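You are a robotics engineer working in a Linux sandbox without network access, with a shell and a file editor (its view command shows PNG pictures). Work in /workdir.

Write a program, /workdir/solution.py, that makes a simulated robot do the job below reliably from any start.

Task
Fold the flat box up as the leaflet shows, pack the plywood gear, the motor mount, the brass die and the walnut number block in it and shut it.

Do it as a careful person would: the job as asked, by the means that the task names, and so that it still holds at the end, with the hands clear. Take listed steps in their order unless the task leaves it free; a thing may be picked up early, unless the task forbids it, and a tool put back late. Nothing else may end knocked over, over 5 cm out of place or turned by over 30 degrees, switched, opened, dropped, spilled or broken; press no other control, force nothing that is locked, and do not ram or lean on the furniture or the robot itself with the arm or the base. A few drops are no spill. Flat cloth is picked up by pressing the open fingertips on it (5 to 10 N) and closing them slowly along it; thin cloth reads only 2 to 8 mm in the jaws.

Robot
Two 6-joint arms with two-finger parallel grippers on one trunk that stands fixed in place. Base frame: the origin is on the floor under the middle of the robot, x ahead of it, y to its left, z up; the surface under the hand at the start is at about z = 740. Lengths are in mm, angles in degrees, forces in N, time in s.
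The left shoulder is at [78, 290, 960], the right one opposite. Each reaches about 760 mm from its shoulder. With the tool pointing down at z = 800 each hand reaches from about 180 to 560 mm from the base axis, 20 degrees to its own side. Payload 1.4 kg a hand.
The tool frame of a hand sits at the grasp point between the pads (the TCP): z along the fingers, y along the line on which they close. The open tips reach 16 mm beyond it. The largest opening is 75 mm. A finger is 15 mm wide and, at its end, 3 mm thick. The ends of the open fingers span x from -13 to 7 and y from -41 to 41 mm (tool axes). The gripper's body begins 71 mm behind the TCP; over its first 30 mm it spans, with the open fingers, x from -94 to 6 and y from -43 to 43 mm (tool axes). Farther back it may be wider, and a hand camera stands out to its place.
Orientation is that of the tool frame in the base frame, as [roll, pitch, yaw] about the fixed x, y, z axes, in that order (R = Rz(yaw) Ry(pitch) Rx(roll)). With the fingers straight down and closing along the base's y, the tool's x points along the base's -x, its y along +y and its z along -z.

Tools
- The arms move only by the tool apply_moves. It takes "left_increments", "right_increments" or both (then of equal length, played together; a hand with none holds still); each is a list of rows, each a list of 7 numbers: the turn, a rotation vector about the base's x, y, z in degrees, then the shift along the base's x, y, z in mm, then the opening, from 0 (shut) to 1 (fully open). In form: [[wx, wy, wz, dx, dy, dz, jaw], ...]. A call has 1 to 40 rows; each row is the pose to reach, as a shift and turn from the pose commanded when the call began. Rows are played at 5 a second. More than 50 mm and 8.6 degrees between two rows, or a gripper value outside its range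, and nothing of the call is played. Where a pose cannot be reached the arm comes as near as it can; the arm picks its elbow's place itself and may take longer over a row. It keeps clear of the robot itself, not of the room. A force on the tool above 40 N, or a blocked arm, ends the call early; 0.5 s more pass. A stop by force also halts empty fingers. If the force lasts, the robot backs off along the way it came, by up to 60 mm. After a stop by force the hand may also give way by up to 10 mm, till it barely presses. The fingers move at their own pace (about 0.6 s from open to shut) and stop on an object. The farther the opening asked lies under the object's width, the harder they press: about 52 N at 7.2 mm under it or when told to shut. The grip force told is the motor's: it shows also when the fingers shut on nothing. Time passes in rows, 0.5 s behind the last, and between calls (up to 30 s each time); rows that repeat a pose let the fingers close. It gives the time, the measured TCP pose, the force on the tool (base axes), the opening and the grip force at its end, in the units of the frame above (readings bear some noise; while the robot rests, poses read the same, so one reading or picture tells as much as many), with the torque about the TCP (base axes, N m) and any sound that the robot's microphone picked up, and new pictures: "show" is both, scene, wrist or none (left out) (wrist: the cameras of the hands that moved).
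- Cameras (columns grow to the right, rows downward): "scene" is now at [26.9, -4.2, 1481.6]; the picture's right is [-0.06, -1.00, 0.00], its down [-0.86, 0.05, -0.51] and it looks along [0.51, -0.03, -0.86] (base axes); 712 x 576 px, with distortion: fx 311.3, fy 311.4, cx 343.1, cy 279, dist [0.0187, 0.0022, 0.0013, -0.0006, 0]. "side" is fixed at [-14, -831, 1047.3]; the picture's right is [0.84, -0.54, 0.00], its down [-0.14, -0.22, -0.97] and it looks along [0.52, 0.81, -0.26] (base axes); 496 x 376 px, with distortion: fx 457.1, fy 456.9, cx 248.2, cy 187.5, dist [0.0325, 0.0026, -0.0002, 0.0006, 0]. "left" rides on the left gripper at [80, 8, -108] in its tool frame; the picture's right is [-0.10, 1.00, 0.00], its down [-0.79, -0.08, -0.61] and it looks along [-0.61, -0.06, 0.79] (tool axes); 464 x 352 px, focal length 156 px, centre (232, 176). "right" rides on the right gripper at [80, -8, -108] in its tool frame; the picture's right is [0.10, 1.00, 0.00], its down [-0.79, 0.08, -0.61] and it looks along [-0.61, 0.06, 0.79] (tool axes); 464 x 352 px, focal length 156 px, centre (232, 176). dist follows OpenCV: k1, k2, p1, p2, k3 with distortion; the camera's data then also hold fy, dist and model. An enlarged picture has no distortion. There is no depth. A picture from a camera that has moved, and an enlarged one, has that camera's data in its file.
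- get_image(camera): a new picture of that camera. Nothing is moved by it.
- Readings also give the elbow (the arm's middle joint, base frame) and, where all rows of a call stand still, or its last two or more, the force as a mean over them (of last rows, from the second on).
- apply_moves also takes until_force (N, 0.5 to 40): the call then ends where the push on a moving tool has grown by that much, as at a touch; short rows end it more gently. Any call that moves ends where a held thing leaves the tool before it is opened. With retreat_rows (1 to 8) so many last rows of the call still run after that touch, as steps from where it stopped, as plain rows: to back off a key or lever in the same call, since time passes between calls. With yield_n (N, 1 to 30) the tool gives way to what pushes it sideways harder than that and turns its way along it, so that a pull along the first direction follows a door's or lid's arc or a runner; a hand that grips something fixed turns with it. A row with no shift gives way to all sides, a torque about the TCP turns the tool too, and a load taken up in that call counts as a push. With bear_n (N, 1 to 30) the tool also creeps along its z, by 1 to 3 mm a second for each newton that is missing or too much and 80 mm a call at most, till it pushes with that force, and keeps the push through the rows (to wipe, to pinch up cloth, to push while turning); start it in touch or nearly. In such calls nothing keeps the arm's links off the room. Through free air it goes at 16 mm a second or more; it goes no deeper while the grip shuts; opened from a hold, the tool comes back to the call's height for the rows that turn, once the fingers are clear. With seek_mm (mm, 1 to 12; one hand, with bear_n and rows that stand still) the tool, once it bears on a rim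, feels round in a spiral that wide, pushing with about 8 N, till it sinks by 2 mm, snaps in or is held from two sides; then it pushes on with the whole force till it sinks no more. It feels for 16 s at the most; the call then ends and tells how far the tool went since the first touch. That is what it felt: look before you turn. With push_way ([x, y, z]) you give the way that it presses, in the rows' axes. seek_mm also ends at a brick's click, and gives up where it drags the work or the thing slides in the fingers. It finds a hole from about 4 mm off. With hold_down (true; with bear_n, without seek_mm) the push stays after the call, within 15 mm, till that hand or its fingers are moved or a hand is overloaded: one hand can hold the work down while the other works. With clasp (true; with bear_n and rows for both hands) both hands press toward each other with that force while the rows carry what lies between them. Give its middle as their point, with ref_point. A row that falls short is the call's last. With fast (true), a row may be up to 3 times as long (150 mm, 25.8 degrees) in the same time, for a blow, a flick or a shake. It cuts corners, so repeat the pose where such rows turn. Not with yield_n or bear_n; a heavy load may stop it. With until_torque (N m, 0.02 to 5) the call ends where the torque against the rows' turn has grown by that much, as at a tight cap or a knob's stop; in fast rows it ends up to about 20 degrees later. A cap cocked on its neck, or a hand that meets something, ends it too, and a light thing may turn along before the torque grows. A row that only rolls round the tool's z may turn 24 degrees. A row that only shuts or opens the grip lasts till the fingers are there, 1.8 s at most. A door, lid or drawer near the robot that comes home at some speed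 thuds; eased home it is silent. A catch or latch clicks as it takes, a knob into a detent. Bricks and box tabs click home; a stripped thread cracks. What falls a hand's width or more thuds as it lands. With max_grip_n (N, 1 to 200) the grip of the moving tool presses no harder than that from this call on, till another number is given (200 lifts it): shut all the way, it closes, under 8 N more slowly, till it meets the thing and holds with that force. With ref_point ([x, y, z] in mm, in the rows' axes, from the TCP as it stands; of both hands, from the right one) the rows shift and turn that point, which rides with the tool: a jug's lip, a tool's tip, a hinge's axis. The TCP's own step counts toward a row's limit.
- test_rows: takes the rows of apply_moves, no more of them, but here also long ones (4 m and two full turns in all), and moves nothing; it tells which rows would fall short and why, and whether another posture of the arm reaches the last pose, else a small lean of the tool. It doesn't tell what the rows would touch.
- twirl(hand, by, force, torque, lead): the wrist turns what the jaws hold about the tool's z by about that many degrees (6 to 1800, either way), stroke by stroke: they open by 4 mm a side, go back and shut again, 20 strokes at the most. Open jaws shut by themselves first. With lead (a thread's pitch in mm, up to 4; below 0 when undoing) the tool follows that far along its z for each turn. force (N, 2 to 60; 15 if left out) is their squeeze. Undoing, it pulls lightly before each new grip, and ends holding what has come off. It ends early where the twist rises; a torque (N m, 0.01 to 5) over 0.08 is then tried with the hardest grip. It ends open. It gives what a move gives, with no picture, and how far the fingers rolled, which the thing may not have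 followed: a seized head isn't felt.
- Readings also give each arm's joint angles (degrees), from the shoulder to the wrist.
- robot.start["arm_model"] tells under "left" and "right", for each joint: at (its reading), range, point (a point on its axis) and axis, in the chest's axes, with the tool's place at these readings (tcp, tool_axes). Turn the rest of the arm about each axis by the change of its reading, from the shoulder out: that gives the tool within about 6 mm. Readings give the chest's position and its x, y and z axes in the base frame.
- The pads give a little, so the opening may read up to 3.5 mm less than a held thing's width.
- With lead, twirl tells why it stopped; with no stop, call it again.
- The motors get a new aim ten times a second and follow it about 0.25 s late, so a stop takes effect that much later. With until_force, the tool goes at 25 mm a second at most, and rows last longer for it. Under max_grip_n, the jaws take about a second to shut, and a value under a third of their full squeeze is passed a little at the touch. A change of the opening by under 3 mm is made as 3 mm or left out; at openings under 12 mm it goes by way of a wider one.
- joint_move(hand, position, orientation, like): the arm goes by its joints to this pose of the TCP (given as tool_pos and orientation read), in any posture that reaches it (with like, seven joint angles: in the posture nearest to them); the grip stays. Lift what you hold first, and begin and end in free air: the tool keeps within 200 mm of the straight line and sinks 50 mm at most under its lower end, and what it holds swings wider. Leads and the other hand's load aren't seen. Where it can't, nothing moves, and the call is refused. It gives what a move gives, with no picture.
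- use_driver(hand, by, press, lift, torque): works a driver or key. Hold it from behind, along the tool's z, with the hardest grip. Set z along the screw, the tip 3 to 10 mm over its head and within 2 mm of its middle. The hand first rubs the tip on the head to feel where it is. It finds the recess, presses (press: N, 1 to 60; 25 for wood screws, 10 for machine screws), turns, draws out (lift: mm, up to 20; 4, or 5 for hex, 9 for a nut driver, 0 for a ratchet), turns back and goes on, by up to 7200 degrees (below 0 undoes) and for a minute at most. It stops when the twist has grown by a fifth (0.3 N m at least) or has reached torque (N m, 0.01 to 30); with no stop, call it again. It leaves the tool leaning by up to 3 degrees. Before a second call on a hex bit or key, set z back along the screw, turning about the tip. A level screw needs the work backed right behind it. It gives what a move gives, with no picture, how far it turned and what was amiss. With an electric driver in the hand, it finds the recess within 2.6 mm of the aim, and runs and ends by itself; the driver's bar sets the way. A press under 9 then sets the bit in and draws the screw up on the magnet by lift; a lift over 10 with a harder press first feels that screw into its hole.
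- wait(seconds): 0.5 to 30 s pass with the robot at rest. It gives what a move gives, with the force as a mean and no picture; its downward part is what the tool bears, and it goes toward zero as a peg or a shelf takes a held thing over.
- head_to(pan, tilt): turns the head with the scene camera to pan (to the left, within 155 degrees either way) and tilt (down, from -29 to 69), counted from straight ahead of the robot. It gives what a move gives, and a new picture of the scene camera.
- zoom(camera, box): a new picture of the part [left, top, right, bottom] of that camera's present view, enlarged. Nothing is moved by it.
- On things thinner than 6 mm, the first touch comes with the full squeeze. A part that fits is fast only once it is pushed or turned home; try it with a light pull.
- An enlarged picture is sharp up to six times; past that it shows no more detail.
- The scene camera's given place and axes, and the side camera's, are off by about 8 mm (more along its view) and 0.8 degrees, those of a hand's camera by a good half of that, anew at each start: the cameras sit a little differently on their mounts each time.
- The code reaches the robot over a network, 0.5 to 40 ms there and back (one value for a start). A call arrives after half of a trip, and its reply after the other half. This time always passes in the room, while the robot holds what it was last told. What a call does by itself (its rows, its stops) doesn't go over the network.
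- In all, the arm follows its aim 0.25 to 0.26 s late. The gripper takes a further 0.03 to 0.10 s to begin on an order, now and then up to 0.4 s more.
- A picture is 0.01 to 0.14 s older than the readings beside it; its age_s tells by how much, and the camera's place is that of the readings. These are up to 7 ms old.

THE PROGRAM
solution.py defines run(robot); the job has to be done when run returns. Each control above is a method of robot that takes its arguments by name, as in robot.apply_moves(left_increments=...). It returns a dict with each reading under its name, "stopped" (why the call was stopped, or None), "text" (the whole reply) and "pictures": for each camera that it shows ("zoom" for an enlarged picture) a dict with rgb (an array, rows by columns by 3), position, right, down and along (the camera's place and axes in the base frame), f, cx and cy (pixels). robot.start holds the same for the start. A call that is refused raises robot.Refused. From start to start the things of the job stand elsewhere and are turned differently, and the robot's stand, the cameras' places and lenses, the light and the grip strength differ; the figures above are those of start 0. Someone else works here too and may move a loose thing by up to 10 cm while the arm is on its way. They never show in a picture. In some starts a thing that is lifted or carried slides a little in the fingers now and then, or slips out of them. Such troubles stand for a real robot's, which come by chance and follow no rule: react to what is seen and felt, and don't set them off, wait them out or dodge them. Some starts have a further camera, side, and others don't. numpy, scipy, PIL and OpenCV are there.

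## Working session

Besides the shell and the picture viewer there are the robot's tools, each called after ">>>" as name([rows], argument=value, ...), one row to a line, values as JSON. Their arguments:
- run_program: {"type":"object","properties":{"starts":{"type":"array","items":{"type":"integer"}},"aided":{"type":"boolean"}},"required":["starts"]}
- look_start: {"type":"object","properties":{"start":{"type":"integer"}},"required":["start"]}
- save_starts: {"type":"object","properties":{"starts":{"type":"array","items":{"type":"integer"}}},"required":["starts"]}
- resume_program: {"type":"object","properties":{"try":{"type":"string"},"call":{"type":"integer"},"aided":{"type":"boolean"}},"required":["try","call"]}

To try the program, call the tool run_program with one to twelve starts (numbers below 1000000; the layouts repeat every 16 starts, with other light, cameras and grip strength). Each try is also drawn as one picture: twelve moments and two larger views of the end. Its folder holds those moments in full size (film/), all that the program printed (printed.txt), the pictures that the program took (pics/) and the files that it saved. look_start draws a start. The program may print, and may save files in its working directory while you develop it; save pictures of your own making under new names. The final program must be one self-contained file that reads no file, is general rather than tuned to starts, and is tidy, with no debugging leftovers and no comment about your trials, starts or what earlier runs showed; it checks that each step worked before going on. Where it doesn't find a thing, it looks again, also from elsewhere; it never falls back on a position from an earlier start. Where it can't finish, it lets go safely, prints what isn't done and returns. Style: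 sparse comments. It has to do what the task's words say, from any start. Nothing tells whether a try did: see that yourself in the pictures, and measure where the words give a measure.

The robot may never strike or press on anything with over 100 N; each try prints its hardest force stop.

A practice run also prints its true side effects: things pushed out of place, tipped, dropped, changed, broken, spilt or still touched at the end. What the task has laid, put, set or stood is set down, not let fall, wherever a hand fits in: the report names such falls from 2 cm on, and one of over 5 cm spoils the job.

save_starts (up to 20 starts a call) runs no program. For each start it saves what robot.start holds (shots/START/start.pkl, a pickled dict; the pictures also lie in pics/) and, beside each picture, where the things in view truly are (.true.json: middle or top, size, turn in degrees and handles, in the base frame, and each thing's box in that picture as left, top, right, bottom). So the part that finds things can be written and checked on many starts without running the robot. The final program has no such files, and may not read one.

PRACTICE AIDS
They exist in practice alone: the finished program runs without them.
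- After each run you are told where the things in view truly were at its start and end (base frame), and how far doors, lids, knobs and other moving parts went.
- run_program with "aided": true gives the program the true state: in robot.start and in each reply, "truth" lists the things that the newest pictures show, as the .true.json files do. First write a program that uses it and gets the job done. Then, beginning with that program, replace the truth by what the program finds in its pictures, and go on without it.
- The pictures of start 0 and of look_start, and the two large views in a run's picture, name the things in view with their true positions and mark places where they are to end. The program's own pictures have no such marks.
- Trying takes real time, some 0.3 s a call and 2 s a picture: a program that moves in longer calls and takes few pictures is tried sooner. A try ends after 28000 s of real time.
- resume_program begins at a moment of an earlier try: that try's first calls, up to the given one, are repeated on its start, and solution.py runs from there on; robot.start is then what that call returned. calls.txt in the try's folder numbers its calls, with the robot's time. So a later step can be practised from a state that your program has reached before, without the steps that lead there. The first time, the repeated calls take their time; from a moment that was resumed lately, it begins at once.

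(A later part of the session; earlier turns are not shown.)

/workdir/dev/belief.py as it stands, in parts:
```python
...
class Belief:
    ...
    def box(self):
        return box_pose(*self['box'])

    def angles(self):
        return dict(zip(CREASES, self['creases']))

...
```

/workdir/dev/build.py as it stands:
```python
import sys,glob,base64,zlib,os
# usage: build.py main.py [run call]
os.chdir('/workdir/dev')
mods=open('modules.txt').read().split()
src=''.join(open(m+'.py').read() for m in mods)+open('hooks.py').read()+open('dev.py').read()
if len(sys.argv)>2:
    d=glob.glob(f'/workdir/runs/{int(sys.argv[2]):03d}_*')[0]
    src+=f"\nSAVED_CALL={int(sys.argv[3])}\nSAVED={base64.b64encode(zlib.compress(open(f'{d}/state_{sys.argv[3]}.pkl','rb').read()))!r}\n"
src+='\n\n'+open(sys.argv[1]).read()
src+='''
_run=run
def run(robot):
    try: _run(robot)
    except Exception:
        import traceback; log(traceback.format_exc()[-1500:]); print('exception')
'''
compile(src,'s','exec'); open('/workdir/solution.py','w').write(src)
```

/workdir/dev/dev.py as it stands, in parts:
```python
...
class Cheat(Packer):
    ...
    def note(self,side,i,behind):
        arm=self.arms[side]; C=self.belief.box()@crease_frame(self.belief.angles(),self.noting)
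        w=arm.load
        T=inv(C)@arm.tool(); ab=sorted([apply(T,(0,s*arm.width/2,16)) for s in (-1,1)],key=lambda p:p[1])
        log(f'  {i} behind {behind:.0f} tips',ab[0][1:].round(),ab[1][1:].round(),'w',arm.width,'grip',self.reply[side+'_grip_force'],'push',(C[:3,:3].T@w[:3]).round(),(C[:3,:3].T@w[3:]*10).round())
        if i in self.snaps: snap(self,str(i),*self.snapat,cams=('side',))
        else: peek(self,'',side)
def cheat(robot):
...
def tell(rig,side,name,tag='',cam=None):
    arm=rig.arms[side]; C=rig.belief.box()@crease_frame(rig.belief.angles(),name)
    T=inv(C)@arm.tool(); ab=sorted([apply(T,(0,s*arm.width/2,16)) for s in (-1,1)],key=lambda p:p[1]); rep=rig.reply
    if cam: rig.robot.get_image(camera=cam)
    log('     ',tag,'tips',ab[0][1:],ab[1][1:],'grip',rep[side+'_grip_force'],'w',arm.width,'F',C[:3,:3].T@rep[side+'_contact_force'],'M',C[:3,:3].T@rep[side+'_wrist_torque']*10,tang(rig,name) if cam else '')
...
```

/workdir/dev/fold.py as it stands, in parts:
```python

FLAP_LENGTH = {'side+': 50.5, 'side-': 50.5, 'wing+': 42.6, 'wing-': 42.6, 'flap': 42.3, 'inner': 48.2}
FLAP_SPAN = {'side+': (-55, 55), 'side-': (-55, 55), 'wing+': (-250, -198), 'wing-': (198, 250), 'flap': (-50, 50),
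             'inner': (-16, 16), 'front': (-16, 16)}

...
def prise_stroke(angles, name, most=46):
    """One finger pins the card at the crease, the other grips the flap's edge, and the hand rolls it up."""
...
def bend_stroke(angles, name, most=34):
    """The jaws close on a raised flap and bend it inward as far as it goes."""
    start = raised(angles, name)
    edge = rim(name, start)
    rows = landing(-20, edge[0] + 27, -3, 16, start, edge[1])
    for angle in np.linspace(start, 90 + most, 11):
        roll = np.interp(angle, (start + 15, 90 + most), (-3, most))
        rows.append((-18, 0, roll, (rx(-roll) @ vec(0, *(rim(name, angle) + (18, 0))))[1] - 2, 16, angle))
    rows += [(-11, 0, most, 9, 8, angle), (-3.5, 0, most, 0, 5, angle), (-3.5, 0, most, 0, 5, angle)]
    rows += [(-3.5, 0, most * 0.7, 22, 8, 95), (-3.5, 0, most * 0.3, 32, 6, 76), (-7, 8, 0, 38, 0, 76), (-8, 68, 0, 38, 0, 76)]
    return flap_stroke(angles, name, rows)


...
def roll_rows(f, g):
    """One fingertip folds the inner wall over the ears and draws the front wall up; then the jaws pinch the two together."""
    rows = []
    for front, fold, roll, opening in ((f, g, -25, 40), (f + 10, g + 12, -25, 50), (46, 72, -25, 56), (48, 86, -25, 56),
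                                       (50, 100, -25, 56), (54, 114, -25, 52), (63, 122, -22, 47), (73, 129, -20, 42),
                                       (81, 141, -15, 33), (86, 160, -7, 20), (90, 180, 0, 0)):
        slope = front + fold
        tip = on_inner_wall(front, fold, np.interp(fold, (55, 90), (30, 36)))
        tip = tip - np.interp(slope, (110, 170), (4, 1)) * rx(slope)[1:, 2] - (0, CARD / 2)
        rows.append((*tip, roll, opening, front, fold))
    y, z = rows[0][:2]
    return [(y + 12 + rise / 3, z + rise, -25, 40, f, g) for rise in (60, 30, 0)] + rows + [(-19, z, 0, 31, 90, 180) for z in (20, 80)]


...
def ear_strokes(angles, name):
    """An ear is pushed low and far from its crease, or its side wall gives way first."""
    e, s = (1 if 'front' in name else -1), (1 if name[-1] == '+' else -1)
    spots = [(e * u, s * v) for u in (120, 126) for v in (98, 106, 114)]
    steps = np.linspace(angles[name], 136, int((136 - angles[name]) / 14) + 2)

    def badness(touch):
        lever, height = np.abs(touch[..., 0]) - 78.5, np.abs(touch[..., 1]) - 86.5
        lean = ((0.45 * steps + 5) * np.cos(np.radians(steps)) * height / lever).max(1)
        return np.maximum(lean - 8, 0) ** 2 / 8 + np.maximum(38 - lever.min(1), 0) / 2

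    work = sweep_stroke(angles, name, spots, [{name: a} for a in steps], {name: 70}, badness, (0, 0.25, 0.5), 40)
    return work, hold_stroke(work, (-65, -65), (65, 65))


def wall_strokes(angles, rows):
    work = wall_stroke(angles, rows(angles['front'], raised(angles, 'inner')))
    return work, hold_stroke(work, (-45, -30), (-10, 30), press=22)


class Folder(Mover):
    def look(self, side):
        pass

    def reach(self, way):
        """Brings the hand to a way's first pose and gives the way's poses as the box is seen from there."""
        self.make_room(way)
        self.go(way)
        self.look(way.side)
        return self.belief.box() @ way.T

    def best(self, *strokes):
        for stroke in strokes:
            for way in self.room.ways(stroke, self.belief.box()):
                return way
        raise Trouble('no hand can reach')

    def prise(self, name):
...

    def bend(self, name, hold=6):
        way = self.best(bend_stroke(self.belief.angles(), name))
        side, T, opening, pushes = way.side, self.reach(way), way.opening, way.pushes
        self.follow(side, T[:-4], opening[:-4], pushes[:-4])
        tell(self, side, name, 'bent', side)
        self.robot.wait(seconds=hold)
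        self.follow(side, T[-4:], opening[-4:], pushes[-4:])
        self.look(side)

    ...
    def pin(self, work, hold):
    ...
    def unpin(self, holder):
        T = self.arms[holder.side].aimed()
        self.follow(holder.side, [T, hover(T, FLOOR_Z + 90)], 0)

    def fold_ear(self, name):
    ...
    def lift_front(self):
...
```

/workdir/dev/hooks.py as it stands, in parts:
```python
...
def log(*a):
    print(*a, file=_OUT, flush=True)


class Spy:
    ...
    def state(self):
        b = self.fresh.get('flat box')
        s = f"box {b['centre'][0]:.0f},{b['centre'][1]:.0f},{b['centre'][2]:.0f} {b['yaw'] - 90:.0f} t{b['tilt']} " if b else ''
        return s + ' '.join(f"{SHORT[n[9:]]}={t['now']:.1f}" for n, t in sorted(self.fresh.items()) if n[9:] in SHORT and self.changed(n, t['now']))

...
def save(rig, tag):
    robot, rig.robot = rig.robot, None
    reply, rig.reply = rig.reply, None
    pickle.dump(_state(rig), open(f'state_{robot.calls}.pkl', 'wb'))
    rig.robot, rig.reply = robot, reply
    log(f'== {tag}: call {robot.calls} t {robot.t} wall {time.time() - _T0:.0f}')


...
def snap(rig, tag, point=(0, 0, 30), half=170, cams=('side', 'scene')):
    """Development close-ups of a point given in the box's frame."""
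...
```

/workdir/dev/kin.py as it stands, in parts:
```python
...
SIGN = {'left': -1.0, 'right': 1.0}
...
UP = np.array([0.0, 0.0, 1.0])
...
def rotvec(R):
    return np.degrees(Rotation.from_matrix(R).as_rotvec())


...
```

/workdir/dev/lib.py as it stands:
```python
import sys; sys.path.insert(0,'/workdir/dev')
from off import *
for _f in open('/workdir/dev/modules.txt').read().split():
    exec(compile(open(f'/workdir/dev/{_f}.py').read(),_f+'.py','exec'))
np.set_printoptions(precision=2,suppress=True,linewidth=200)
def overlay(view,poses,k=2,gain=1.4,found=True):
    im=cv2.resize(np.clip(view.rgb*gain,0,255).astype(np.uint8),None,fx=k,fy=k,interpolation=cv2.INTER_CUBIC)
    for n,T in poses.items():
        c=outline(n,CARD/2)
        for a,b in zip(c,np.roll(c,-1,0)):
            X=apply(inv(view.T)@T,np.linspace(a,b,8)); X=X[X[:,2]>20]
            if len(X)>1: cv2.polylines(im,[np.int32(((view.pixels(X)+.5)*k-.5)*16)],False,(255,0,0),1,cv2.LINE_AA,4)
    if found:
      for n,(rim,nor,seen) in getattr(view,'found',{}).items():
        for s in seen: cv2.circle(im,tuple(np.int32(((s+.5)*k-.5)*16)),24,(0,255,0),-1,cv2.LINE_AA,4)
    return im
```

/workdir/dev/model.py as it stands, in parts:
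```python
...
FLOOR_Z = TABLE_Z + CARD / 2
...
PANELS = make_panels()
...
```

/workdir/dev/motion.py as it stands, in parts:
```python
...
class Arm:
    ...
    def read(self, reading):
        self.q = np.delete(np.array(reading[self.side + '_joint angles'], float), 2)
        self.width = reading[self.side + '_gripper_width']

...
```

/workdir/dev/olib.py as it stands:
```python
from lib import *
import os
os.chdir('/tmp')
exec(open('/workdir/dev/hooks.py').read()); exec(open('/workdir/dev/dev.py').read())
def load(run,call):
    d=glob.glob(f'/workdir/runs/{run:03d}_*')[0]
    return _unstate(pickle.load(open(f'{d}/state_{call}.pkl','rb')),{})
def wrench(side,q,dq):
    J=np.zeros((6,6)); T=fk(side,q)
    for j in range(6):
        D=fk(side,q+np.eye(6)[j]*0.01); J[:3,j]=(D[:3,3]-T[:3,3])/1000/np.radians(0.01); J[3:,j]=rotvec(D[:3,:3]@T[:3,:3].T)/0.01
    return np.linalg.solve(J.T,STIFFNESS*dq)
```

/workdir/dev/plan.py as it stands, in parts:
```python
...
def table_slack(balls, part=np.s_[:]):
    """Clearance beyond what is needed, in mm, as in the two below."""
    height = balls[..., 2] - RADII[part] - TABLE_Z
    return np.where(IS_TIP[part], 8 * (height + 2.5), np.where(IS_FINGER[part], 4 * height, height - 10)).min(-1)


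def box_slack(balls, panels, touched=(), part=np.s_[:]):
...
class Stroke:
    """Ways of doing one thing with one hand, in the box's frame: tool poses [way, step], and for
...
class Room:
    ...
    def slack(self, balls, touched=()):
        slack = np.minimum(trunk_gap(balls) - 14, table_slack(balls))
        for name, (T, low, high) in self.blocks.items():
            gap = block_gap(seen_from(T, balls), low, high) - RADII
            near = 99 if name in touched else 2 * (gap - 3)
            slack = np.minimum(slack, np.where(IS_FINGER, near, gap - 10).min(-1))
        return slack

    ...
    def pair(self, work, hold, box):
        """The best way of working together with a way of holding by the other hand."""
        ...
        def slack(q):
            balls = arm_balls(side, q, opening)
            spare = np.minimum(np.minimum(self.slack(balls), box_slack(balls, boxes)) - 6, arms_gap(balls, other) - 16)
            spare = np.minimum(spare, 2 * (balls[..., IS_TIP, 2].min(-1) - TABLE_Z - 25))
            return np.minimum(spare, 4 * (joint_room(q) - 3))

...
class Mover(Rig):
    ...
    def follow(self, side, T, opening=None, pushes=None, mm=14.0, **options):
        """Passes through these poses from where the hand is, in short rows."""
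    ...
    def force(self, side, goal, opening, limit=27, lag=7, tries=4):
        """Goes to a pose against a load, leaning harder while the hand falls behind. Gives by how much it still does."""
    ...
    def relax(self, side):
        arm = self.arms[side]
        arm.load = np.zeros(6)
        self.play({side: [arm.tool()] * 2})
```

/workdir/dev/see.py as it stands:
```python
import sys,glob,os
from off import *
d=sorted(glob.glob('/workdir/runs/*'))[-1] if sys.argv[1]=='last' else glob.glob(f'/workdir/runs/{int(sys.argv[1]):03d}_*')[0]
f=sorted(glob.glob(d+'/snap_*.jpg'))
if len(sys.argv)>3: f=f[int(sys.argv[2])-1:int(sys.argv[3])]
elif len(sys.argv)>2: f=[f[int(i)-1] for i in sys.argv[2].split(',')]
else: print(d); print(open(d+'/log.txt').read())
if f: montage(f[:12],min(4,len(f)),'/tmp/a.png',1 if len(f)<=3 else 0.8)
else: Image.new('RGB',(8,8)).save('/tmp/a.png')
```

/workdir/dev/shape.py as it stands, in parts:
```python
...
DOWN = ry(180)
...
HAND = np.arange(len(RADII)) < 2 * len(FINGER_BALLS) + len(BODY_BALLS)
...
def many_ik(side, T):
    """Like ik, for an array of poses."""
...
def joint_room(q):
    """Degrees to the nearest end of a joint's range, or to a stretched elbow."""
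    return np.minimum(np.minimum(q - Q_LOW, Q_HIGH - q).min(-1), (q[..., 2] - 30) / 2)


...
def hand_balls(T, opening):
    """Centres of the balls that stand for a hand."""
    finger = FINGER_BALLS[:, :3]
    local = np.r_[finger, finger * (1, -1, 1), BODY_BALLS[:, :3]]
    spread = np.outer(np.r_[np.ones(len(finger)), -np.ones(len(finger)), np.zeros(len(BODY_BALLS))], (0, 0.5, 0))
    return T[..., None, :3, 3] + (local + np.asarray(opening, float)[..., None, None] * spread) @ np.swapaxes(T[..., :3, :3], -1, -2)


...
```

```bash
cd /workdir/runs; tail -32 027_start14/solution.py | cut -c1-220; grep -v look 027*/log.txt | cut -c1-170 | tail -32
```

```text
    return vec(pin,CARD/2)+w*e

SAVED_CALL=157
SAVED=b'eJy8vHc01//7P46QTYWklJGdkGTE405kZo/s7L1X2bJX2SsrhKzsEnneJVlllJCys0fIKGX8Xj0en+/nnN/388fvvM/n/F6PP9LxxPE853Jd121dwYSp5iN46MMVd8zF3D4ljkjG1srMMyWGGE/bbyswKCCFK47I3cXcxTNFNY7orq2dp1UK+jkPCytnq5Q4emcvJ1efy3csXNytLjt5


def run(robot):
    rig=cheat(robot); name='side-'; side='right'; arm=rig.arms[side]
    def over(end,hold):
        rig.look(side); a0=tang(rig,name); C=crease_frame(rig.belief.panels(),name)
        pin=max(-54,50.5*np.cos(np.radians(a0))+5-75)
        def roll(a):
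            d=(rx(max(a,100))@vec(0,31,-1.4))[1:]-(pin,1.4)
            return min(np.degrees(np.arctan2(d[1],d[0])),36)*np.clip((a-a0)/40,0,1)
        P=lambda a,z=0,off=0: fork(C,0,180,pin,fork_tip(50.5,pin,a,roll(a),off),z)
        A=np.linspace(a0,end,int((end-a0)/9)+2)
        steps=[P(a0,65,4),P(a0,6,4),P(a0,0,4),P(a0,0,4)]+[P(a) for a in A]+[P(end)]
        T,W=zip(*steps); N=np.array([0,0,0,14]+[14]*(len(A)+1))
        rig.follow(side,np.array(T),np.minimum(W,75),-np.outer(N,UP)); tell(rig,side,name,f'end {end} pin {pin:.0f} w {W[-1]:.0f}',side)
        snap(rig,f'{end}',cams=(side,))
        if hold: rig.robot.wait(seconds=hold); tell(rig,side,name,f'held {hold}',side)
        back=np.linspace(end,a0,5)
        T,W=zip(*([P(a,0,2) for a in back]+[P(back[-1],0,4),P(back[-1],65,4)]))
        rig.follow(side,np.array(T),np.minimum(W,75),-np.outer([14]*5+[0,0],UP)); rig.look(side)
        save(rig,'over')
    over(100,0); over(100,30); over(135,0); over(160,0); over(175,0); over(175,20)

_run=run
def run(robot):
    try: _run(robot)
    except Exception:
        import traceback; log(traceback.format_exc()[-1500:]); print('exception')
      end 100 pin -40 w 55 tips [-39.2   1.3] [ 5.1 33.3] grip 0.2 w 54.7 F [ 0.8  2.6 13.6] M [-3.6  0.3  0.6] 94.7
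   [1] 100 right: box [316.0, -143.0, 741.0] 34.0 tilt 0 side-=94.7 back=0.1 front=0.2 side+=0.1 back_ear+=0.1 front_ear+=0.2
== over: call 163 t 183.8 wall 18
      end 100 pin -40 w 55 tips [-40.5   1.3] [ 3.5 32.8] grip 0.1 w 54.1 F [ 1.1  1.5 14.4] M [-3.6  0.4  0.5] 98.1
   [2] 100 right: box [316.0, -143.0, 741.0] 34.0 tilt 0 side-=98.1 back=0.1 front=0.2 side+=0.1 back_ear+=0.1 front_ear+=0.2
      held 30 tips [-40.5   1.3] [ 3.5 32.8] grip 0.1 w 54.1 F [ 1.1  1.5 14.4] M [-3.6  0.4  0.5] 98.3
== over: call 171 t 222.8 wall 89
      end 135 pin -41 w 30 tips [-35.4   0.9] [-12.1  18.5] grip 0.0 w 29.2 F [-0.3  2.3 12.8] M [-1.8  0.5  0.6] 117.0
   [3] 135 right: box [311.0, -137.0, 741.0] 35.0 tilt 0 side-=117.0 back=0.1 front=0.2 side+=0.2 back_ear+=0.1 front_ear+=0.2
== over: call 177 t 231.9 wall 108
      end 160 pin -44 w 19 tips [-35.7   2. ] [-20.7  12.7] grip 0.0 w 18.4 F [-2.2  1.7  8.2] M [ 0.8 -0.1 -0.7] 120.1
   [4] 160 right: box [299.0, -126.0, 741.0] 37.0 tilt 0 side-=120.1 back=0.1 front=0.3 side+=0.2 back_ear+=0.2 front_ear+=0.3
== over: call 183 t 242.2 wall 128
      end 175 pin -50 w 19 tips [-28.5   1.5] [-10.3   5.7] grip 2.7 w 18.7 F [-0.   2.9  8.3] M [ 1.2  0.8 -0.5] 104.2
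   [5] 175 right: box [291.0, -118.0, 741.0] 38.0 tilt 0 side-=104.2 back_ear-=-1.3 front_ear-=-1.2 back=0.1 front=0.2 top=-0.1 side+=0.2 wing-=0.2 back_ear+=0.3
== over: call 189 t 253.9 wall 152
      end 175 pin -54 w 23 tips [-33.8   1.6] [-11.2   6.1] grip 3.3 w 23.1 F [-2.3  3.2 10.2] M [ 1.2 -0.3 -0.5] 103.1
   [6] 175 right: box [276.0, -100.0, 741.0] 40.0 tilt 0 side-=103.1 back_ear-=-1.2 front_ear-=-1.2 back=0.1 front=0.2 top=-0.1 side+=0.2 back_ear+=0.3 wing-=0.2
      held 20 tips [-33.8   1.6] [-11.2   6.1] grip 3.3 w 23.1 F [-2.3  3.2 10.2] M [ 1.2 -0.3 -0.5] 102.6
== over: call 197 t 286.0 wall 212
```

```bash
cd /workdir/dev; cat > e8.py <<'E'
def run(robot):
    rig=cheat(robot); rig.look('right')
    for name,most,hold in (('side+',42,3),('side+',50,3),('side+',57,3),('side-',50,0),('side-',50,20)):
        ways=rig.room.ways(bend_stroke(rig.belief.angles(),name,most),rig.belief.box())
        if not ways: log('no way',name,most); continue
        way=ways[0]
        side, T, opening, pushes = way.side, rig.reach(way), way.opening, way.pushes
        rig.follow(side, T[:-4], opening[:-4], pushes[:-4])
        tell(rig, side, name, f'bent {most}', side); log(rig.robot.state())
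        if hold: robot.wait(seconds=hold); rig.robot.calls+=1
        rig.follow(side, T[-4:], opening[-4:], pushes[-4:])
        rig.look(side)
E
python3 build.py e8.py 31 211; cat > t2.py <<'E'
from olib import *
rig=load(31,211); A=rig.belief.angles()
for n in ('side+','side-'):
  for m in (42,50,57):
    s=bend_stroke(A,n,m); w=rig.room.ways(s,rig.belief.box()); print(n,m,len(s.T),w and (w[0].side,w[0].score))
E
python3 t2.py
```

```text
side+ 42 26 ('right', np.float64(9.292817841602696))
side+ 50 26 ('right', np.float64(-4.385295875441518))
side+ 57 22 []
side- 42 26 ('right', np.float64(11.87620162070502))
side- 50 26 ('right', np.float64(11.87620162070502))
side- 57 22 ('right', np.float64(2.0422110876974973))
```

```bash
cd /workdir/dev; sed -i "s/(('side+',42,3),.*)):/(('side-',42,3),('side-',50,0),('side-',50,20),('side-',57,3),('side+',42,0),('side+',42,3),('side+',42,20)):/" e8.py; python3 build.py e8.py 31 211
```

```text
(no output)
```

>>> resume_program(try="031_start14", call=211, aided=true)

```text
start 14: the program ran to its end; ended at 452 s after 48 calls; force stops 0; side effects: none; picture: runs/041_start14/film.png
truly, at the start (base frame, mm): flat box middle [325.0, -154.0, 741.0], turned 123.0 degrees; plywood gear middle [702.0, 155.0, 749.0], turned 101.0 degrees; flat box inside top [324.0, -155.0, 743.0], turned 123.0 degrees; motor mount middle [558.0, -33.0, 748.0], turned 109.0 degrees; brass die middle [504.0, 60.0, 748.0], turned 18.0 degrees; walnut number block middle [713.0, -9.0, 749.0], turned 27.0 degrees; flat box right side middle [264.0, -60.0, 741.0], turned to -0.0 degrees (shut 90.0, open 0.0); flat box back wall middle [236.0, -213.0, 741.0], turned to -0.0 degrees (shut 90.0, open 0.0); flat box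 front wall middle [415.0, -96.0, 741.0], turned to -0.0 degrees (shut 90.0, open 0.0); flat box right back ear middle [175.0, -119.0, 741.0], turned to 0.0 degrees (shut 90.0, open 0.0); flat box right front ear middle [354.0, -2.0, 741.0], turned to -0.0 degrees (shut 90.0, open 0.0); flat box left side middle [387.0, -248.0, 741.0], turned to 0.0 degrees (shut 90.0, open 0.0); flat box wall top middle [439.0, -80.0, 741.0], turned to -0.0 degrees (shut 90.0, open 0.0); flat box inner wall middle [463.0, -64.0, 741.0], turned to -0.0 degrees (shut 90.0, open 0.0); flat box left back ear middle [297.0, -306.0, 741.0], turned to 0.0 degrees (shut 90.0, open 0.0); flat box left front ear middle [477.0, -189.0, 741.0], turned to -0.0 degrees (shut 90.0, open 0.0)
truly, at the end (base frame, mm): flat box middle [403.0, -86.0, 742.0], turned 171.0 degrees; plywood gear middle [701.0, 121.0, 765.0], turned 148.0 degrees; flat box inside top [403.0, -88.0, 743.0], turned 171.0 degrees; motor mount middle [596.0, -128.0, 748.0], turned 90.0 degrees; brass die middle [614.0, 34.0, 748.0], turned 0.0 degrees; walnut number block middle [684.0, -36.0, 749.0], turned 27.0 degrees; flat box right back ear middle [296.0, -178.0, 766.0], turned to -0.3 degrees (shut 90.0, open 0.0); flat box right side middle [312.0, -72.0, 767.0], turned to 76.9 degrees (shut 90.0, open 0.0); flat box back wall middle [387.0, -192.0, 742.0], turned to -0.0 degrees (shut 90.0, open 0.0); flat box left front ear middle [510.0, 6.0, 767.0], turned to -7.7 degrees (shut 90.0, open 0.0); carriage middle [594.0, 162.0, 754.0], turned -124.0 degrees; flat box right front ear middle [328.0, 34.0, 766.0], turned to -0.2 degrees (shut 90.0, open 0.0); flat box right lid wing middle [271.0, -281.0, 742.0],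 turned to 0.3 degrees (shut 90.0, open 0.0); flat box left side middle [490.0, -99.0, 767.0], turned to 85.9 degrees (shut 90.0, open 0.0); flat box lid middle [372.0, -293.0, 741.0], turned to 0.0 degrees (shut 90.0, open 0.0); flat box left back ear middle [478.0, -205.0, 767.0], turned to -7.8 degrees (shut 90.0, open 0.0)
truly, parts that move: flat box right side turns from 90 (shut) to 0 (open) degrees: -0 at the start, -0 to 131.7 on the way, 76.9 at the end; flat box back wall turns from 90 (shut) to 0 (open) degrees: -0 at the start, -0 to 0.2 on the way, -0 at the end; flat box front wall turns from 90 (shut) to 0 (open) degrees: -0 at the start, -0 to 0.8 on the way, 0.2 at the end; flat box right back ear turns from 90 (shut) to 0 (open) degrees: 0 at the start, -0.3 to 0.2 on the way, -0.3 at the end; flat box right front ear turns from 90 (shut) to 0 (open) degrees: -0 at the start, -0.2 to 0.3 on the way, -0.2 at the end; flat box left side turns from 90 (shut) to 0 (open) degrees: 0 at the start, 0 to 146.5 on the way, 85.9 at the end; flat box wall top turns from 90 (shut) to 0 (open) degrees: -0 at the start, -0.1 to -0 on the way, -0.1 at the end; flat box inner wall turns from 90 (shut) to 0 (open) degrees: -0 at the start, -0 to -0 on the way, -0 at the end
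```

```bash
cd /workdir/dev; python3 see.py last | tail -n +3
```

```text
   look 322.2 box 394,-90,741 79 t0 side-=72.6 side+=72.4
   look 325.0 box 394,-90,741 79 t0 
      bent 42 tips [-3.4  5.6] [-1.6  7.3] grip 28.6 w 2.4 F [ 1.6 -4.2  9.5] M [0.3 1.1 0.1] 132.8
box 397,-88,741 80 t0 side-=132.8
   look 337.6 box 400,-87,741 80 t0 side-=77.7
   look 338.8 box 400,-87,741 80 t0 
      bent 50 tips [-4.6  5. ] [-3.4  6.6] grip 54.9 w 2.0 F [ 2.  -5.1 11.3] M [-2.9  2.3  0.8] 139.8
box 403,-86,741 81 t0 back_ear-=-6.3 front_ear-=-6.2 side-=139.8
   look 347.8 box 404,-86,741 81 t0 back_ear-=-0.4 front_ear-=-0.4 side-=79.6
   look 349.0 box 404,-86,741 81 t0 
      bent 50 tips [-4.7  5.4] [-3.2  7.2] grip 40.3 w 2.4 F [ 2.7 -4.8 10.7] M [-2.5  2.5  0.8] 139.6
box 407,-85,741 81 t0 back_ear-=-6.3 front_ear-=-6.2 side-=139.6 side+=71.6
   look 380.0 box 411,-85,741 81 t0 back_ear-=-0.3 front_ear-=-0.5 side-=83.5
   look 381.2 box 411,-85,741 81 t0 
      bent 57 tips [-5.9  4.8] [-4.6  6.8] grip 55.0 w 2.4 F [ 1.2 -4.1 10.1] M [-5.4  1.  -0.4] 145.3
box 413,-83,741 82 t0 front=0.8 back_ear-=-18.0 front_ear-=-17.8 side-=145.3
   look 395.9 box 417,-82,742 82 t0 back_ear-=-7.8 front_ear-=-7.7 side-=86.3
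   look 399.5 box 417,-82,742 82 t0 
      bent 42 tips [-8.3  8. ] [-6.5  9.6] grip 25.0 w 2.4 F [ 0.6 -4.5  4.5] M [-0.2  0.9  0.7] 131.6
box 416,-83,741 82 t0 side+=131.6
   look 408.1 box 412,-84,741 82 t0 side+=74.2
   look 409.6 box 412,-84,741 82 t0 
      bent 42 tips [-6.6  7.3] [-4.8  8.9] grip 18.5 w 2.4 F [ 0.5 -4.1  4.4] M [0.3 0.8 2.2] 131.7
box 409,-84,741 82 t0 side+=131.7
   look 421.7 box 408,-85,741 82 t0 side+=76.5
   look 422.9 box 408,-85,741 82 t0 
      bent 42 tips [-5.9  7. ] [-4.4  8.3] grip 54.8 w 2.0 F [ 0.1 -4.7  4.6] M [-0.5  0.5  0.9] 131.7
box 406,-85,741 81 t0 side+=131.7
   look 452.1 box 403,-86,742 81 t0 side+=76.9
```

```bash
cd /workdir/dev; python3 - <<'E'
s=open('fold.py').read()
s=s.replace('''    def bend(self, name, hold=6):
        way = self.best(bend_stroke(self.belief.angles(), name))''','''    def bend(self, name, hold=6, most=52):
        way = self.best(*[bend_stroke(self.belief.angles(), name, roll) for roll in (most, most - 3)])''')
s=s.replace("steps = np.linspace(angles[name], 136, int((136 - angles[name]) / 14) + 2)","steps = np.linspace(angles[name], 142, int((142 - angles[name]) / 14) + 2)\n    wall = PANELS[name][0]\n    upright = np.interp(steps, (0, 70), (angles[wall], min(angles[wall] + 7, 91)))")
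s=s.replace("[{name: a} for a in steps], {name: 70}","[{name: a, wall: b} for a, b in zip(steps, upright)], {name: 76}")
s=s.replace("(-3.5, 0, most * 0.7, 22, 8, 95), (-3.5, 0, most * 0.3, 32, 6, 76), (-7, 8, 0, 38, 0, 76), (-8, 68, 0, 38, 0, 76)]",
 "(-3.5, 0, most * 0.75, 22, 8, 105), (-5, 0, most * 0.4, 30, 6, 85), (-12, 8, 6, 34, 0, 85), (-15, 68, 6, 34, 0, 85)]")
open('fold.py','w').write(s)
E
cat > e8.py <<'E'
def run(robot):
    rig=cheat(robot); rig.look('right')
    for name in ('side+','side-'): rig.bend(name,8)
    save(rig,'sides')
    for name in ('front_ear+','front_ear-','back_ear-','back_ear+'): rig.fold_ear(name)
    save(rig,'ears')
    while rig.belief['inner']+rig.belief['top']<38: rig.prise('inner')
    save(rig,'prised')
    rig.lift_front(); save(rig,'lifted')
    front(rig)
def front(rig):
    way,holder=rig.pin(*wall_strokes(rig.belief.angles(),roll_rows))
    T=rig.belief.box()@way.T; s=way.side; log(s,way.score,holder.T[2][:3,3],rotvec(way.T[-1][:3,:3]@DOWN))
    rig.noting='front'; rig.snaps=(6,7,8,9,10,11,12,13); rig.snapat=((90,0,35),110)
    rig.follow(s,T[:3],way.opening[:3])
    for i in range(3,len(T)-2):
        b=rig.force(s,T[i],way.opening[i],limit=20); rig.note(s,i,b)
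        if b>25: break
    rig.relax(s)
    rig.follow(s,T[-2:],way.opening[-2:])
    rig.unpin(holder); rig.look(s)
    snap(rig,'end',*rig.snapat,cams=('side',s))
    save(rig,'front')
E
python3 - <<'E'
s=open('/workdir/dev/fold.py').read()
a=s.index("    for front, fold, roll, opening in ((f, g, -25, 40)"); b=s.index("        slope = front + fold")
s=s[:a]+'''    for front, fold, roll, opening in ((f, g, -25, 40), ((f + 60) / 2, g + 10, -25, 45), (60, 66, -25, 52), (70, 80, -22, 54),
                                       (76, 95, -20, 54), (80, 108, -20, 50), (83, 122, -18, 44), (85, 136, -15, 36),
                                       (87, 150, -10, 28), (88, 165, -5, 18), (90, 180, 0, 0)):
'''+s[b:]
open('/workdir/dev/fold.py','w').write(s)
E
python3 build.py e8.py 31 211; cat > t2.py <<'E'
from olib import *
rig=load(31,211); A=rig.belief.angles()
for n in ('side+','side-'):
  for m in (49,52):
    s=bend_stroke(A,n,m); w=rig.room.ways(s,rig.belief.box()); print(n,m,len(s.T),w and (w[0].side,w[0].score))
A['side+']=A['side-']=84
for n in ('front_ear+','front_ear-','back_ear-','back_ear+'):
    w,h=ear_strokes(A,n); b=rig.room.pair(w,h,rig.belief.box()); print(n,len(w.T),b and b[0]); A[n]=78
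E
python3 t2.py
```

```text
side+ 49 26 ('right', np.float64(-1.43962716471386))
side+ 52 24 []
side- 49 26 ('right', np.float64(11.87620162070502))
side- 52 24 ('right', np.float64(10.070740119267244))
front_ear+ 452 31.552310741736093
front_ear- 419 26.309672271607596
back_ear- 447 29.868402861130093
back_ear+ 394 30.683104099866835
```

>>> resume_program(try="031_start14", call=211, aided=true)

```text
start 14: the program ran to its end; ended at 483 s after 68 calls; force stops 0; side effects: none; picture: runs/042_start14/film.png
truly, at the start (base frame, mm): flat box middle [325.0, -154.0, 741.0], turned 123.0 degrees; plywood gear middle [702.0, 155.0, 749.0], turned 101.0 degrees; flat box inside top [324.0, -155.0, 743.0], turned 123.0 degrees; motor mount middle [558.0, -33.0, 748.0], turned 109.0 degrees; brass die middle [504.0, 60.0, 748.0], turned 18.0 degrees; walnut number block middle [713.0, -9.0, 749.0], turned 27.0 degrees; flat box right side middle [264.0, -60.0, 741.0], turned to -0.0 degrees (shut 90.0, open 0.0); flat box back wall middle [236.0, -213.0, 741.0], turned to -0.0 degrees (shut 90.0, open 0.0); flat box front wall middle [415.0, -96.0, 741.0], turned to -0.0 degrees (shut 90.0, open 0.0); flat box right back ear middle [175.0, -119.0, 741.0], turned to 0.0 degrees (shut 90.0, open 0.0); flat box right front ear middle [354.0, -2.0, 741.0], turned to -0.0 degrees (shut 90.0, open 0.0); flat box left side middle [387.0, -248.0, 741.0], turned to 0.0 degrees (shut 90.0, open 0.0); flat box wall top middle [439.0, -80.0, 741.0], turned to -0.0 degrees (shut 90.0, open 0.0); flat box inner wall middle [463.0, -64.0, 741.0], turned to -0.0 degrees (shut 90.0, open 0.0); flat box left back ear middle [297.0, -306.0, 741.0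], turned to 0.0 degrees (shut 90.0, open 0.0); flat box left front ear middle [477.0, -189.0, 741.0], turned to -0.0 degrees (shut 90.0, open 0.0)
truly, at the end (base frame, mm): flat box middle [393.0, -95.0, 742.0], turned 170.0 degrees; plywood gear middle [701.0, 121.0, 765.0], turned 148.0 degrees; flat box inside top [393.0, -97.0, 743.0], turned 170.0 degrees; motor mount middle [596.0, -128.0, 748.0], turned 90.0 degrees; brass die middle [614.0, 34.0, 748.0], turned 0.0 degrees; walnut number block middle [684.0, -36.0, 749.0], turned 27.0 degrees; flat box inner wall middle [422.0, 66.0, 749.0], turned to 17.5 degrees (shut 90.0, open 0.0); flat box wall top middle [417.0, 39.0, 742.0], turned to -0.9 degrees (shut 90.0, open 0.0); flat box front wall middle [412.0, 11.0, 742.0], turned to -0.2 degrees (shut 90.0, open 0.0); flat box right front ear middle [345.0, -1.0, 772.0], turned to 77.3 degrees (shut 90.0, open 0.0); flat box left front ear middle [469.0, -22.0, 771.0], turned to 75.7 degrees (shut 90.0, open 0.0); flat box right side middle [303.0, -79.0, 767.0], turned to 78.5 degrees (shut 90.0, open 0.0); flat box left side middle [482.0, -111.0, 767.0], turned to 82.0 degrees (shut 90.0, open 0.0); carriage middle [594.0, 162.0, 754.0], turned -124.0 degrees; flat box right back ear middle [314.0, -168.0, 772.0], turned to 75.7 degrees (shut 90.0, open 0.0); flat box left back ear middle [439.0, -189.0, 771.0], turned to 77.8 degrees (shut 90.0, open 0.0)
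truly, parts that move: flat box right side turns from 90 (shut) to 0 (open) degrees: -0 at the start, -0 to 138.1 on the way, 78.5 at the end; flat box back wall turns from 90 (shut) to 0 (open) degrees: -0 at the start, -0 to 0.2 on the way, 0.1 at the end; flat box front wall turns from 90 (shut) to 0 (open) degrees: -0 at the start, -0.2 to 0.3 on the way, -0.2 at the end; flat box right back ear turns from 90 (shut) to 0 (open) degrees: 0 at the start, -5.2 to 134 on the way, 75.7 at the end; flat box right front ear turns from 90 (shut) to 0 (open) degrees: -0 at the start, -5.1 to 135.6 on the way, 77.3 at the end; flat box left side turns from 90 (shut) to 0 (open) degrees: 0 at the start, 0 to 142.3 on the way, 82 at the end; flat box wall top turns from 90 (shut) to 0 (open) degrees: -0 at the start, -0.9 to 6.2 on the way, -0.9 at the end; flat box inner wall turns from 90 (shut) to 0 (open) degrees: -0 at the start, -0 to 43.8 on the way, 17.5 at the end
exception
```

```bash
cd /workdir/dev; python3 see.py last | tail -n +3 | grep -v "t0 $" | cut -c1-170
```

```text
   look 322.2 box 394,-90,741 79 t0 side-=72.6 side+=72.4
      bent tips [-9.8  7.7] [-8.2  9.5] grip 33.0 w 2.4 F [ 0.8 -4.7  4.6] M [-1.   0.1  1.8] 138.1
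   look 341.3 box 391,-91,741 79 t0 front_ear+=-0.8 side+=81.8
      bent tips [-5.2  4.7] [-3.9  6.3] grip 54.8 w 2.0 F [ 2.5 -4.8 12.2] M [-3.8  2.2  0.2] 141.5
   look 363.7 box 394,-90,741 80 t0 side-=84.5
== sides: call 226 t 363.7 wall 70
   * ear box 394,-90,741 80 t0 front_ear+=135.6 side+=79.2
   look 391.5 box 394,-90,741 80 t0 front_ear+=77.2 side+=76.5
   * ear box 394,-90,741 80 t0 front_ear-=133.9 side-=77.7
   look 413.2 box 394,-90,741 80 t0 front_ear-=75.8
   * ear box 394,-90,741 80 t0 back_ear-=137.5 side-=83.2
   look 442.6 box 394,-90,741 80 t0 back_ear-=77.9 side-=82.0
   * ear box 394,-90,741 80 t0 back_ear+=133.9
   look 466.8 box 394,-90,741 80 t0 back_ear+=75.8
== ears: call 271 t 466.8 wall 243
      prised False tips [-5.6  2.7] [24.5 34.6] grip 9.7 w 43.9 F [-1.  -1.8 14.7] M [-3.6 -0.5  0.7] 43.8
   look 482.5 box 393,-95,742 80 t0 inner=17.5 side+=78.5 top=-0.9
Traceback (most recent call last):
  File "solution.py", line 1566, in run
    try: _run(robot)
         ~~~~^^^^^^^
  File "solution.py", line 1546, in run
    while rig.belief['inner']+rig.belief['top']<38: rig.prise('inner')
                                                    ~~~~~~~~~^^^^^^^^^
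  File "solution.py", line 1209, in prise
    way = self.best(*[prise_stroke(angles, name, most) for most in (46, 40)])
  File "solution.py", line 1205, in best
    raise Trouble('no hand can reach')
<run_path>.Trouble: no hand can reach
```

View /tmp/a.png

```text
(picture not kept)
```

```bash
cd /workdir/dev; cat > t2.py <<'E'
from olib import *
rig=load(42,271); A=rig.belief.angles(); B=rig.belief.box()
for a in (0,10,17.5,25,36):
  A['inner']=a; A['top']=-0.9*(a>0)
  for m in (46,40):
    s=prise_stroke(A,'inner',m); w=rig.room.ways(s,B); print(a,m,len(s.T),s.slack.max(initial=0),w and (w[0].side,w[0].score))
A['inner']=17.5
import builtins
old=Stroke.__init__
def dbg(self,T,opening,shapes,press=0.0,touched=(),cost=0.0):
    old(self,T,opening,shapes,press,touched,cost)
    balls=hand_balls(T,self.opening); i=np.argmin(cost)
    print(table_slack(balls+FLOOR_Z*UP,HAND)[i].round())
    for n in shapes:
        s=box_slack(balls,{n:shapes[n]},touched,HAND)[i]
        if s.min()<3: print(n,s.round())
Stroke.__init__=dbg
prise_stroke(A,'inner',46)
E
python3 t2.py
```

```text
0 46 3 2.9220854421525786 ('right', np.float64(-7.856072815766041))
0 40 3 3.0645711073492805 ('left', np.float64(-3.7997756629234534))
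10 46 3 2.9220854421525786 ('right', np.float64(-7.6725485263934345))
10 40 3 3.0645711073492166 ('left', np.float64(-3.814792610627922))
17.5 46 3 2.92208544215255 ('right', np.float64(-7.096122047760639))
17.5 40 3 3.064571107349252 ('left', np.float64(-3.862722592496456))
25 46 3 2.9220854421525146 ('right', np.float64(-6.164838140099613))
25 40 3 3.0645711073492805 ('left', np.float64(-3.942657174376385))
36 46 3 2.9220854421525146 ('right', np.float64(-5.636929561984301))
36 40 3 3.0645711073492805 ('left', np.float64(-4.117333912829935))
[107.  72.  40.  16.  16.  16.  18.  18.  32.  32.  43.  45.  45.  46.  46.  46.  46.  39.  39.  39.  39.  39.  43.  46.  64.  90. 117.]
side- [ 80.  53.  50.  48.  48.  48.  48.  48.  46.  46.  42.  34.  27.  20.  13.   7. -16. -29. -29. -29. -29. -29. -29. -17.  19.  46.  75.]
front_ear- [ 67.  37.  34.  32.  32.  32.  32.  32.  30.  30.  26.  20.   8.  -9. -33. -50. -39. -34. -34. -34. -34. -34. -34. -40. -29.  38.  65.]
```

```bash
cd /workdir/dev; python3 - <<'E'
s=open('fold.py').read()
s=s.replace("'inner': (-16, 16), 'front': (-16, 16)}","'inner': (-44, 44), 'front': (-16, 16)}")
s=s.replace("'inner': 48.2}","'inner': 49.5}")
open('fold.py','w').write(s)
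s=open('e8.py').read()
a=s.index("    for name in ('side+'"); b=s.index("    rig.lift_front()")
s=s[:a]+'''    while rig.belief['inner']+rig.belief['top']<36: rig.prise('inner')
    save(rig,'prised')
    for name in ('front_ear+','front_ear-','back_ear-','back_ear+'): rig.fold_ear(name)
    save(rig,'ears')
'''+s[b:]
open('e8.py','w').write(s)
E
python3 build.py e8.py 42 226; cat > t2.py <<'E'
from olib import *
rig=load(42,226); A=rig.belief.angles(); B=rig.belief.box()
for a in (0,25,36):
  A['inner']=a
  for m in (46,40):
    s=prise_stroke(A,'inner',m); w=rig.room.ways(s,B); print(a,m,len(s.T),s.slack.max(initial=0),w and (w[0].side,w[0].score,w[0].T[3][:3,3]))
A['inner']=42
for n in ('front_ear+','front_ear-','back_ear-','back_ear+'):
    w,h=ear_strokes(A,n); b=rig.room.pair(w,h,rig.belief.box()); print(n,len(w.T),b and b[0]); A[n]=78
for rows in (lift_rows,roll_rows):
    w,h=wall_strokes(A,rows); b=rig.room.pair(w,h,B); print(len(w.T),b and b[0]); A['front']=29
E
python3 t2.py
```

```text
0 46 21 19.015861046354075 ('left', np.float64(4.960252384422503), array([161.1,  28.5,  16.5]))
0 40 25 19.015861046354075 ('left', np.float64(7.2031716548035805), array([161.1,  47.3,  16.5]))
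25 46 21 20.750429152713878 ('left', np.float64(4.842397581036197), array([159.1,  28.5,  16.6]))
25 40 25 20.750429152713878 ('left', np.float64(7.078412233945688), array([159.1,  47.3,  16.6]))
36 46 21 21.241681528464582 ('left', np.float64(4.705955912322765), array([156.8,  28.5,  16.8]))
36 40 24 22.727613868594744 ('left', np.float64(6.933669738900104), array([156.8,  47.3,  16.7]))
front_ear+ 420 30.73751043588736
front_ear- 384 26.66041460451066
back_ear- 452 29.903152710798892
back_ear+ 416 30.830817612013632
50 5.287349406690538
40 18.33307250233816
```

>>> resume_program(try="042_start14", call=226, aided=true)

```text
start 14: the program ran to its end; ended at 385 s after 13 calls; force stops 1, the hardest at 40 N; side effects: parts box front is still touched; parts box roll is still touched; parts box inner is still touched; picture: runs/043_start14/film.png
truly, at the start (base frame, mm): flat box middle [325.0, -154.0, 741.0], turned 123.0 degrees; plywood gear middle [702.0, 155.0, 749.0], turned 101.0 degrees; flat box inside top [324.0, -155.0, 743.0], turned 123.0 degrees; motor mount middle [558.0, -33.0, 748.0], turned 109.0 degrees; brass die middle [504.0, 60.0, 748.0], turned 18.0 degrees; walnut number block middle [713.0, -9.0, 749.0], turned 27.0 degrees; flat box right side middle [264.0, -60.0, 741.0], turned to -0.0 degrees (shut 90.0, open 0.0); flat box back wall middle [236.0, -213.0, 741.0], turned to -0.0 degrees (shut 90.0, open 0.0); flat box front wall middle [415.0, -96.0, 741.0], turned to -0.0 degrees (shut 90.0, open 0.0); flat box right back ear middle [175.0, -119.0, 741.0], turned to 0.0 degrees (shut 90.0, open 0.0); flat box right front ear middle [354.0, -2.0, 741.0], turned to -0.0 degrees (shut 90.0, open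 0.0); flat box left side middle [387.0, -248.0, 741.0], turned to 0.0 degrees (shut 90.0, open 0.0); flat box wall top middle [439.0, -80.0, 741.0], turned to -0.0 degrees (shut 90.0, open 0.0); flat box inner wall middle [463.0, -64.0, 741.0], turned to -0.0 degrees (shut 90.0, open 0.0); flat box left back ear middle [297.0, -306.0, 741.0], turned to 0.0 degrees (shut 90.0, open 0.0); flat box left front ear middle [477.0, -189.0, 741.0], turned to -0.0 degrees (shut 90.0, open 0.0)
truly, at the end (base frame, mm): flat box middle [394.0, -86.0, 742.0], turned 170.0 degrees; plywood gear middle [701.0, 121.0, 765.0], turned 148.0 degrees; flat box inside top [394.0, -88.0, 743.0], turned 170.0 degrees; motor mount middle [596.0, -128.0, 748.0], turned 90.0 degrees; brass die middle [614.0, 34.0, 748.0], turned 0.0 degrees; walnut number block middle [684.0, -36.0, 749.0], turned 27.0 degrees; flat box inner wall middle [423.0, 75.0, 749.0], turned to 14.1 degrees (shut 90.0, open 0.0); flat box wall top middle [418.0, 48.0, 742.0], turned to 3.0 degrees (shut 90.0, open 0.0); flat box front wall middle [413.0, 19.0, 742.0], turned to -0.4 degrees (shut 90.0, open 0.0); flat box right front ear middle [324.0, 36.0, 767.0], turned to -0.8 degrees (shut 90.0, open 0.0); flat box left front ear middle [501.0, 4.0, 767.0], turned to 0.1 degrees (shut 90.0, open 0.0); flat box right side middle [305.0, -70.0, 767.0], turned to 81.4 degrees (shut 90.0, open 0.0); flat box left side middle [482.0, -102.0, 767.0], turned to 84.4 degrees (shut 90.0, open 0.0); carriage middle [594.0, 162.0, 754.0], turned -124.0 degrees; flat box lid middle [357.0, -292.0, 742.0], turned to 0.0 degrees (shut 90.0, open 0.0); flat box lid flap middle [340.0, -388.0, 742.0], turned to 0.0 degrees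 (shut 90.0, open 0.0)
truly, parts that move: flat box right side turns from 90 (shut) to 0 (open) degrees: -0 at the start, -0 to 138.1 on the way, 81.4 at the end; flat box back wall turns from 90 (shut) to 0 (open) degrees: -0 at the start, -0 to 0.1 on the way, -0 at the end; flat box front wall turns from 90 (shut) to 0 (open) degrees: -0 at the start, -0.5 to 0.3 on the way, -0.4 at the end; flat box right back ear turns from 90 (shut) to 0 (open) degrees: 0 at the start, -5.2 to 0.2 on the way, -0.7 at the end; flat box right front ear turns from 90 (shut) to 0 (open) degrees: -0 at the start, -5.1 to 0.3 on the way, -0.8 at the end; flat box left side turns from 90 (shut) to 0 (open) degrees: 0 at the start, 0 to 142.3 on the way, 84.4 at the end; flat box wall top turns from 90 (shut) to 0 (open) degrees: -0 at the start, -0.1 to 10.9 on the way, 3 at the end; flat box inner wall turns from 90 (shut) to 0 (open) degrees: -0 at the start, -0 to 38.9 on the way, 14.1 at the end
exception
```

```bash
cd /workdir/dev; python3 see.py last | tail -n +3 | grep -v "t0 $" | cut -c1-170
```

```text
   look 371.3 box 394,-90,741 80 t0 front_ear+=-0.8
      prised False tips [-0.9  4.6] [29.2 37. ] grip 10.9 w 44.2 F [ 0.6  1.7 12.5] M [-1.7 -0.3 -0.1] 38.9
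   look 379.4 box 394,-89,742 80 t0 inner=14.1 top=2.8
   >> 239 stopped in row 4 (left hand): the force on the tool passed its limit at 40 N (the readings are from after the stop); the commanded pose is now the measured one
Traceback (most recent call last):
  File "solution.py", line 1564, in run
    try: _run(robot)
         ~~~~^^^^^^^
  File "solution.py", line 1542, in run
    while rig.belief['inner']+rig.belief['top']<36: rig.prise('inner')
                                                    ~~~~~~~~~^^^^^^^^^
  File "solution.py", line 1212, in prise
    self.play({side: T[6:-5]}, {side: (opening[6] - 14) / 75}, {side: pushes[6:-5]}, max_grip_n=16)
    ~~~~~~~~~^^^^^^^^^^^^^^^^^^^^^^^^^^^^^^^^^^^^^^^^^^^^^^^^^^^^^^^^^^^^^^^^^^^^^^^^^^^^^^^^^^^^^^
  File "solution.py", line 743, in play
    self.send({side: r[:40] for side, r in rows.items()}, options)
    ~~~~~~~~~^^^^^^^^^^^^^^^^^^^^^^^^^^^^^^^^^^^^^^^^^^^^^^^^^^^^^
  File "solution.py", line 763, in send
    raise Trouble('a move was cut short: %s' % self.reply['stopped'])
<run_path>.Trouble: a move was cut short: stopped in row 4 (left hand): the force on the tool passed its limit at 40 N (the readings are from after the stop); the command
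```

View /tmp/a.png

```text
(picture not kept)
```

```bash
cd /workdir/dev; cat > t2.py <<'E'
from olib import *
rig=load(42,226); A=rig.belief.angles(); B=rig.belief.box()
for m in (46,40):
    s=prise_stroke({**A,'inner':15},'inner',m)
    for side in SIGN:
        q=many_ik(side,B@s.T); r=joint_room(q).min(1); i=np.argsort(-r)[:3]
        for k in i: print(m,side,r[k].round(),s.slack[k].round(),s.cost[k].round(1),q[k,5].round(),q[k,16].round())
        w=rig.room.ways(s,B,(side,)); print([(round(x.score,1),x.q[:,2].min().round()) for x in w[:4]])
E
python3 t2.py
```

```text
46 left 19.0 19.0 8.6 [ 34.  35. 114.   8.  97.  23.] [ 51.  56.  77.  51. 135.  33.]
46 left 16.0 20.0 8.0 [ 33.  39. 108.  10.  96.  22.] [ 49.  60.  71.  53. 135.  31.]
46 left 11.0 8.0 8.6 [ 32.  42. 101.  13.  96.  21.] [ 47.  64.  63.  55. 135.  28.]
[(np.float64(4.9), np.float64(69.0)), (np.float64(3.8), np.float64(62.0)), (np.float64(-2.2), np.float64(53.0)), (np.float64(-2.7), np.float64(53.0))]
46 right 16.0 19.0 8.6 [ 51.  60.  65.  46. 112.  59.] [ 41.  39. 120. -25.  88.  62.]
46 right 13.0 20.0 8.0 [ 49.  63.  59.  48. 112.  57.] [ 39.  41. 116. -22.  86.  60.]
46 right 11.0 17.0 5.1 [ 49.  64.  56.  57. 102.  59.] [ 39.  40. 116. -15.  76.  59.]
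[(np.float64(3.7), np.float64(52.0)), (np.float64(2.7), np.float64(56.0)), (np.float64(0.8), np.float64(62.0)), (np.float64(-3.4), np.float64(49.0))]
40 left 26.0 4.0 9.1 [ 36.  32. 119.   5.  97.  24.] [ 52.  54.  83.  50. 135.  36.]
40 left 23.0 20.0 8.6 [ 34.  35. 114.   8.  97.  23.] [ 51.  57.  77.  52. 135.  33.]
40 left 20.0 20.0 8.0 [ 33.  39. 108.  10.  96.  22.] [ 49.  60.  70.  53. 136.  31.]
[(np.float64(7.2), np.float64(63.0)), (np.float64(6.8), np.float64(77.0)), (np.float64(5.8), np.float64(70.0)), (np.float64(5.6), np.float64(54.0))]
40 right 18.0 4.0 9.1 [ 53.  58.  69.  45. 113.  62.] [ 44.  37. 124. -27.  89.  64.]
40 right 16.0 20.0 8.6 [ 51.  60.  65.  46. 112.  59.] [ 41.  39. 120. -25.  87.  62.]
40 right 13.0 20.0 8.0 [ 49.  63.  59.  48. 112.  57.] [ 39.  41. 117. -23.  86.  60.]
[(np.float64(4.6), np.float64(52.0)), (np.float64(2.7), np.float64(56.0)), (np.float64(1.2), np.float64(62.0)), (np.float64(-1.9), np.float64(49.0))]
```

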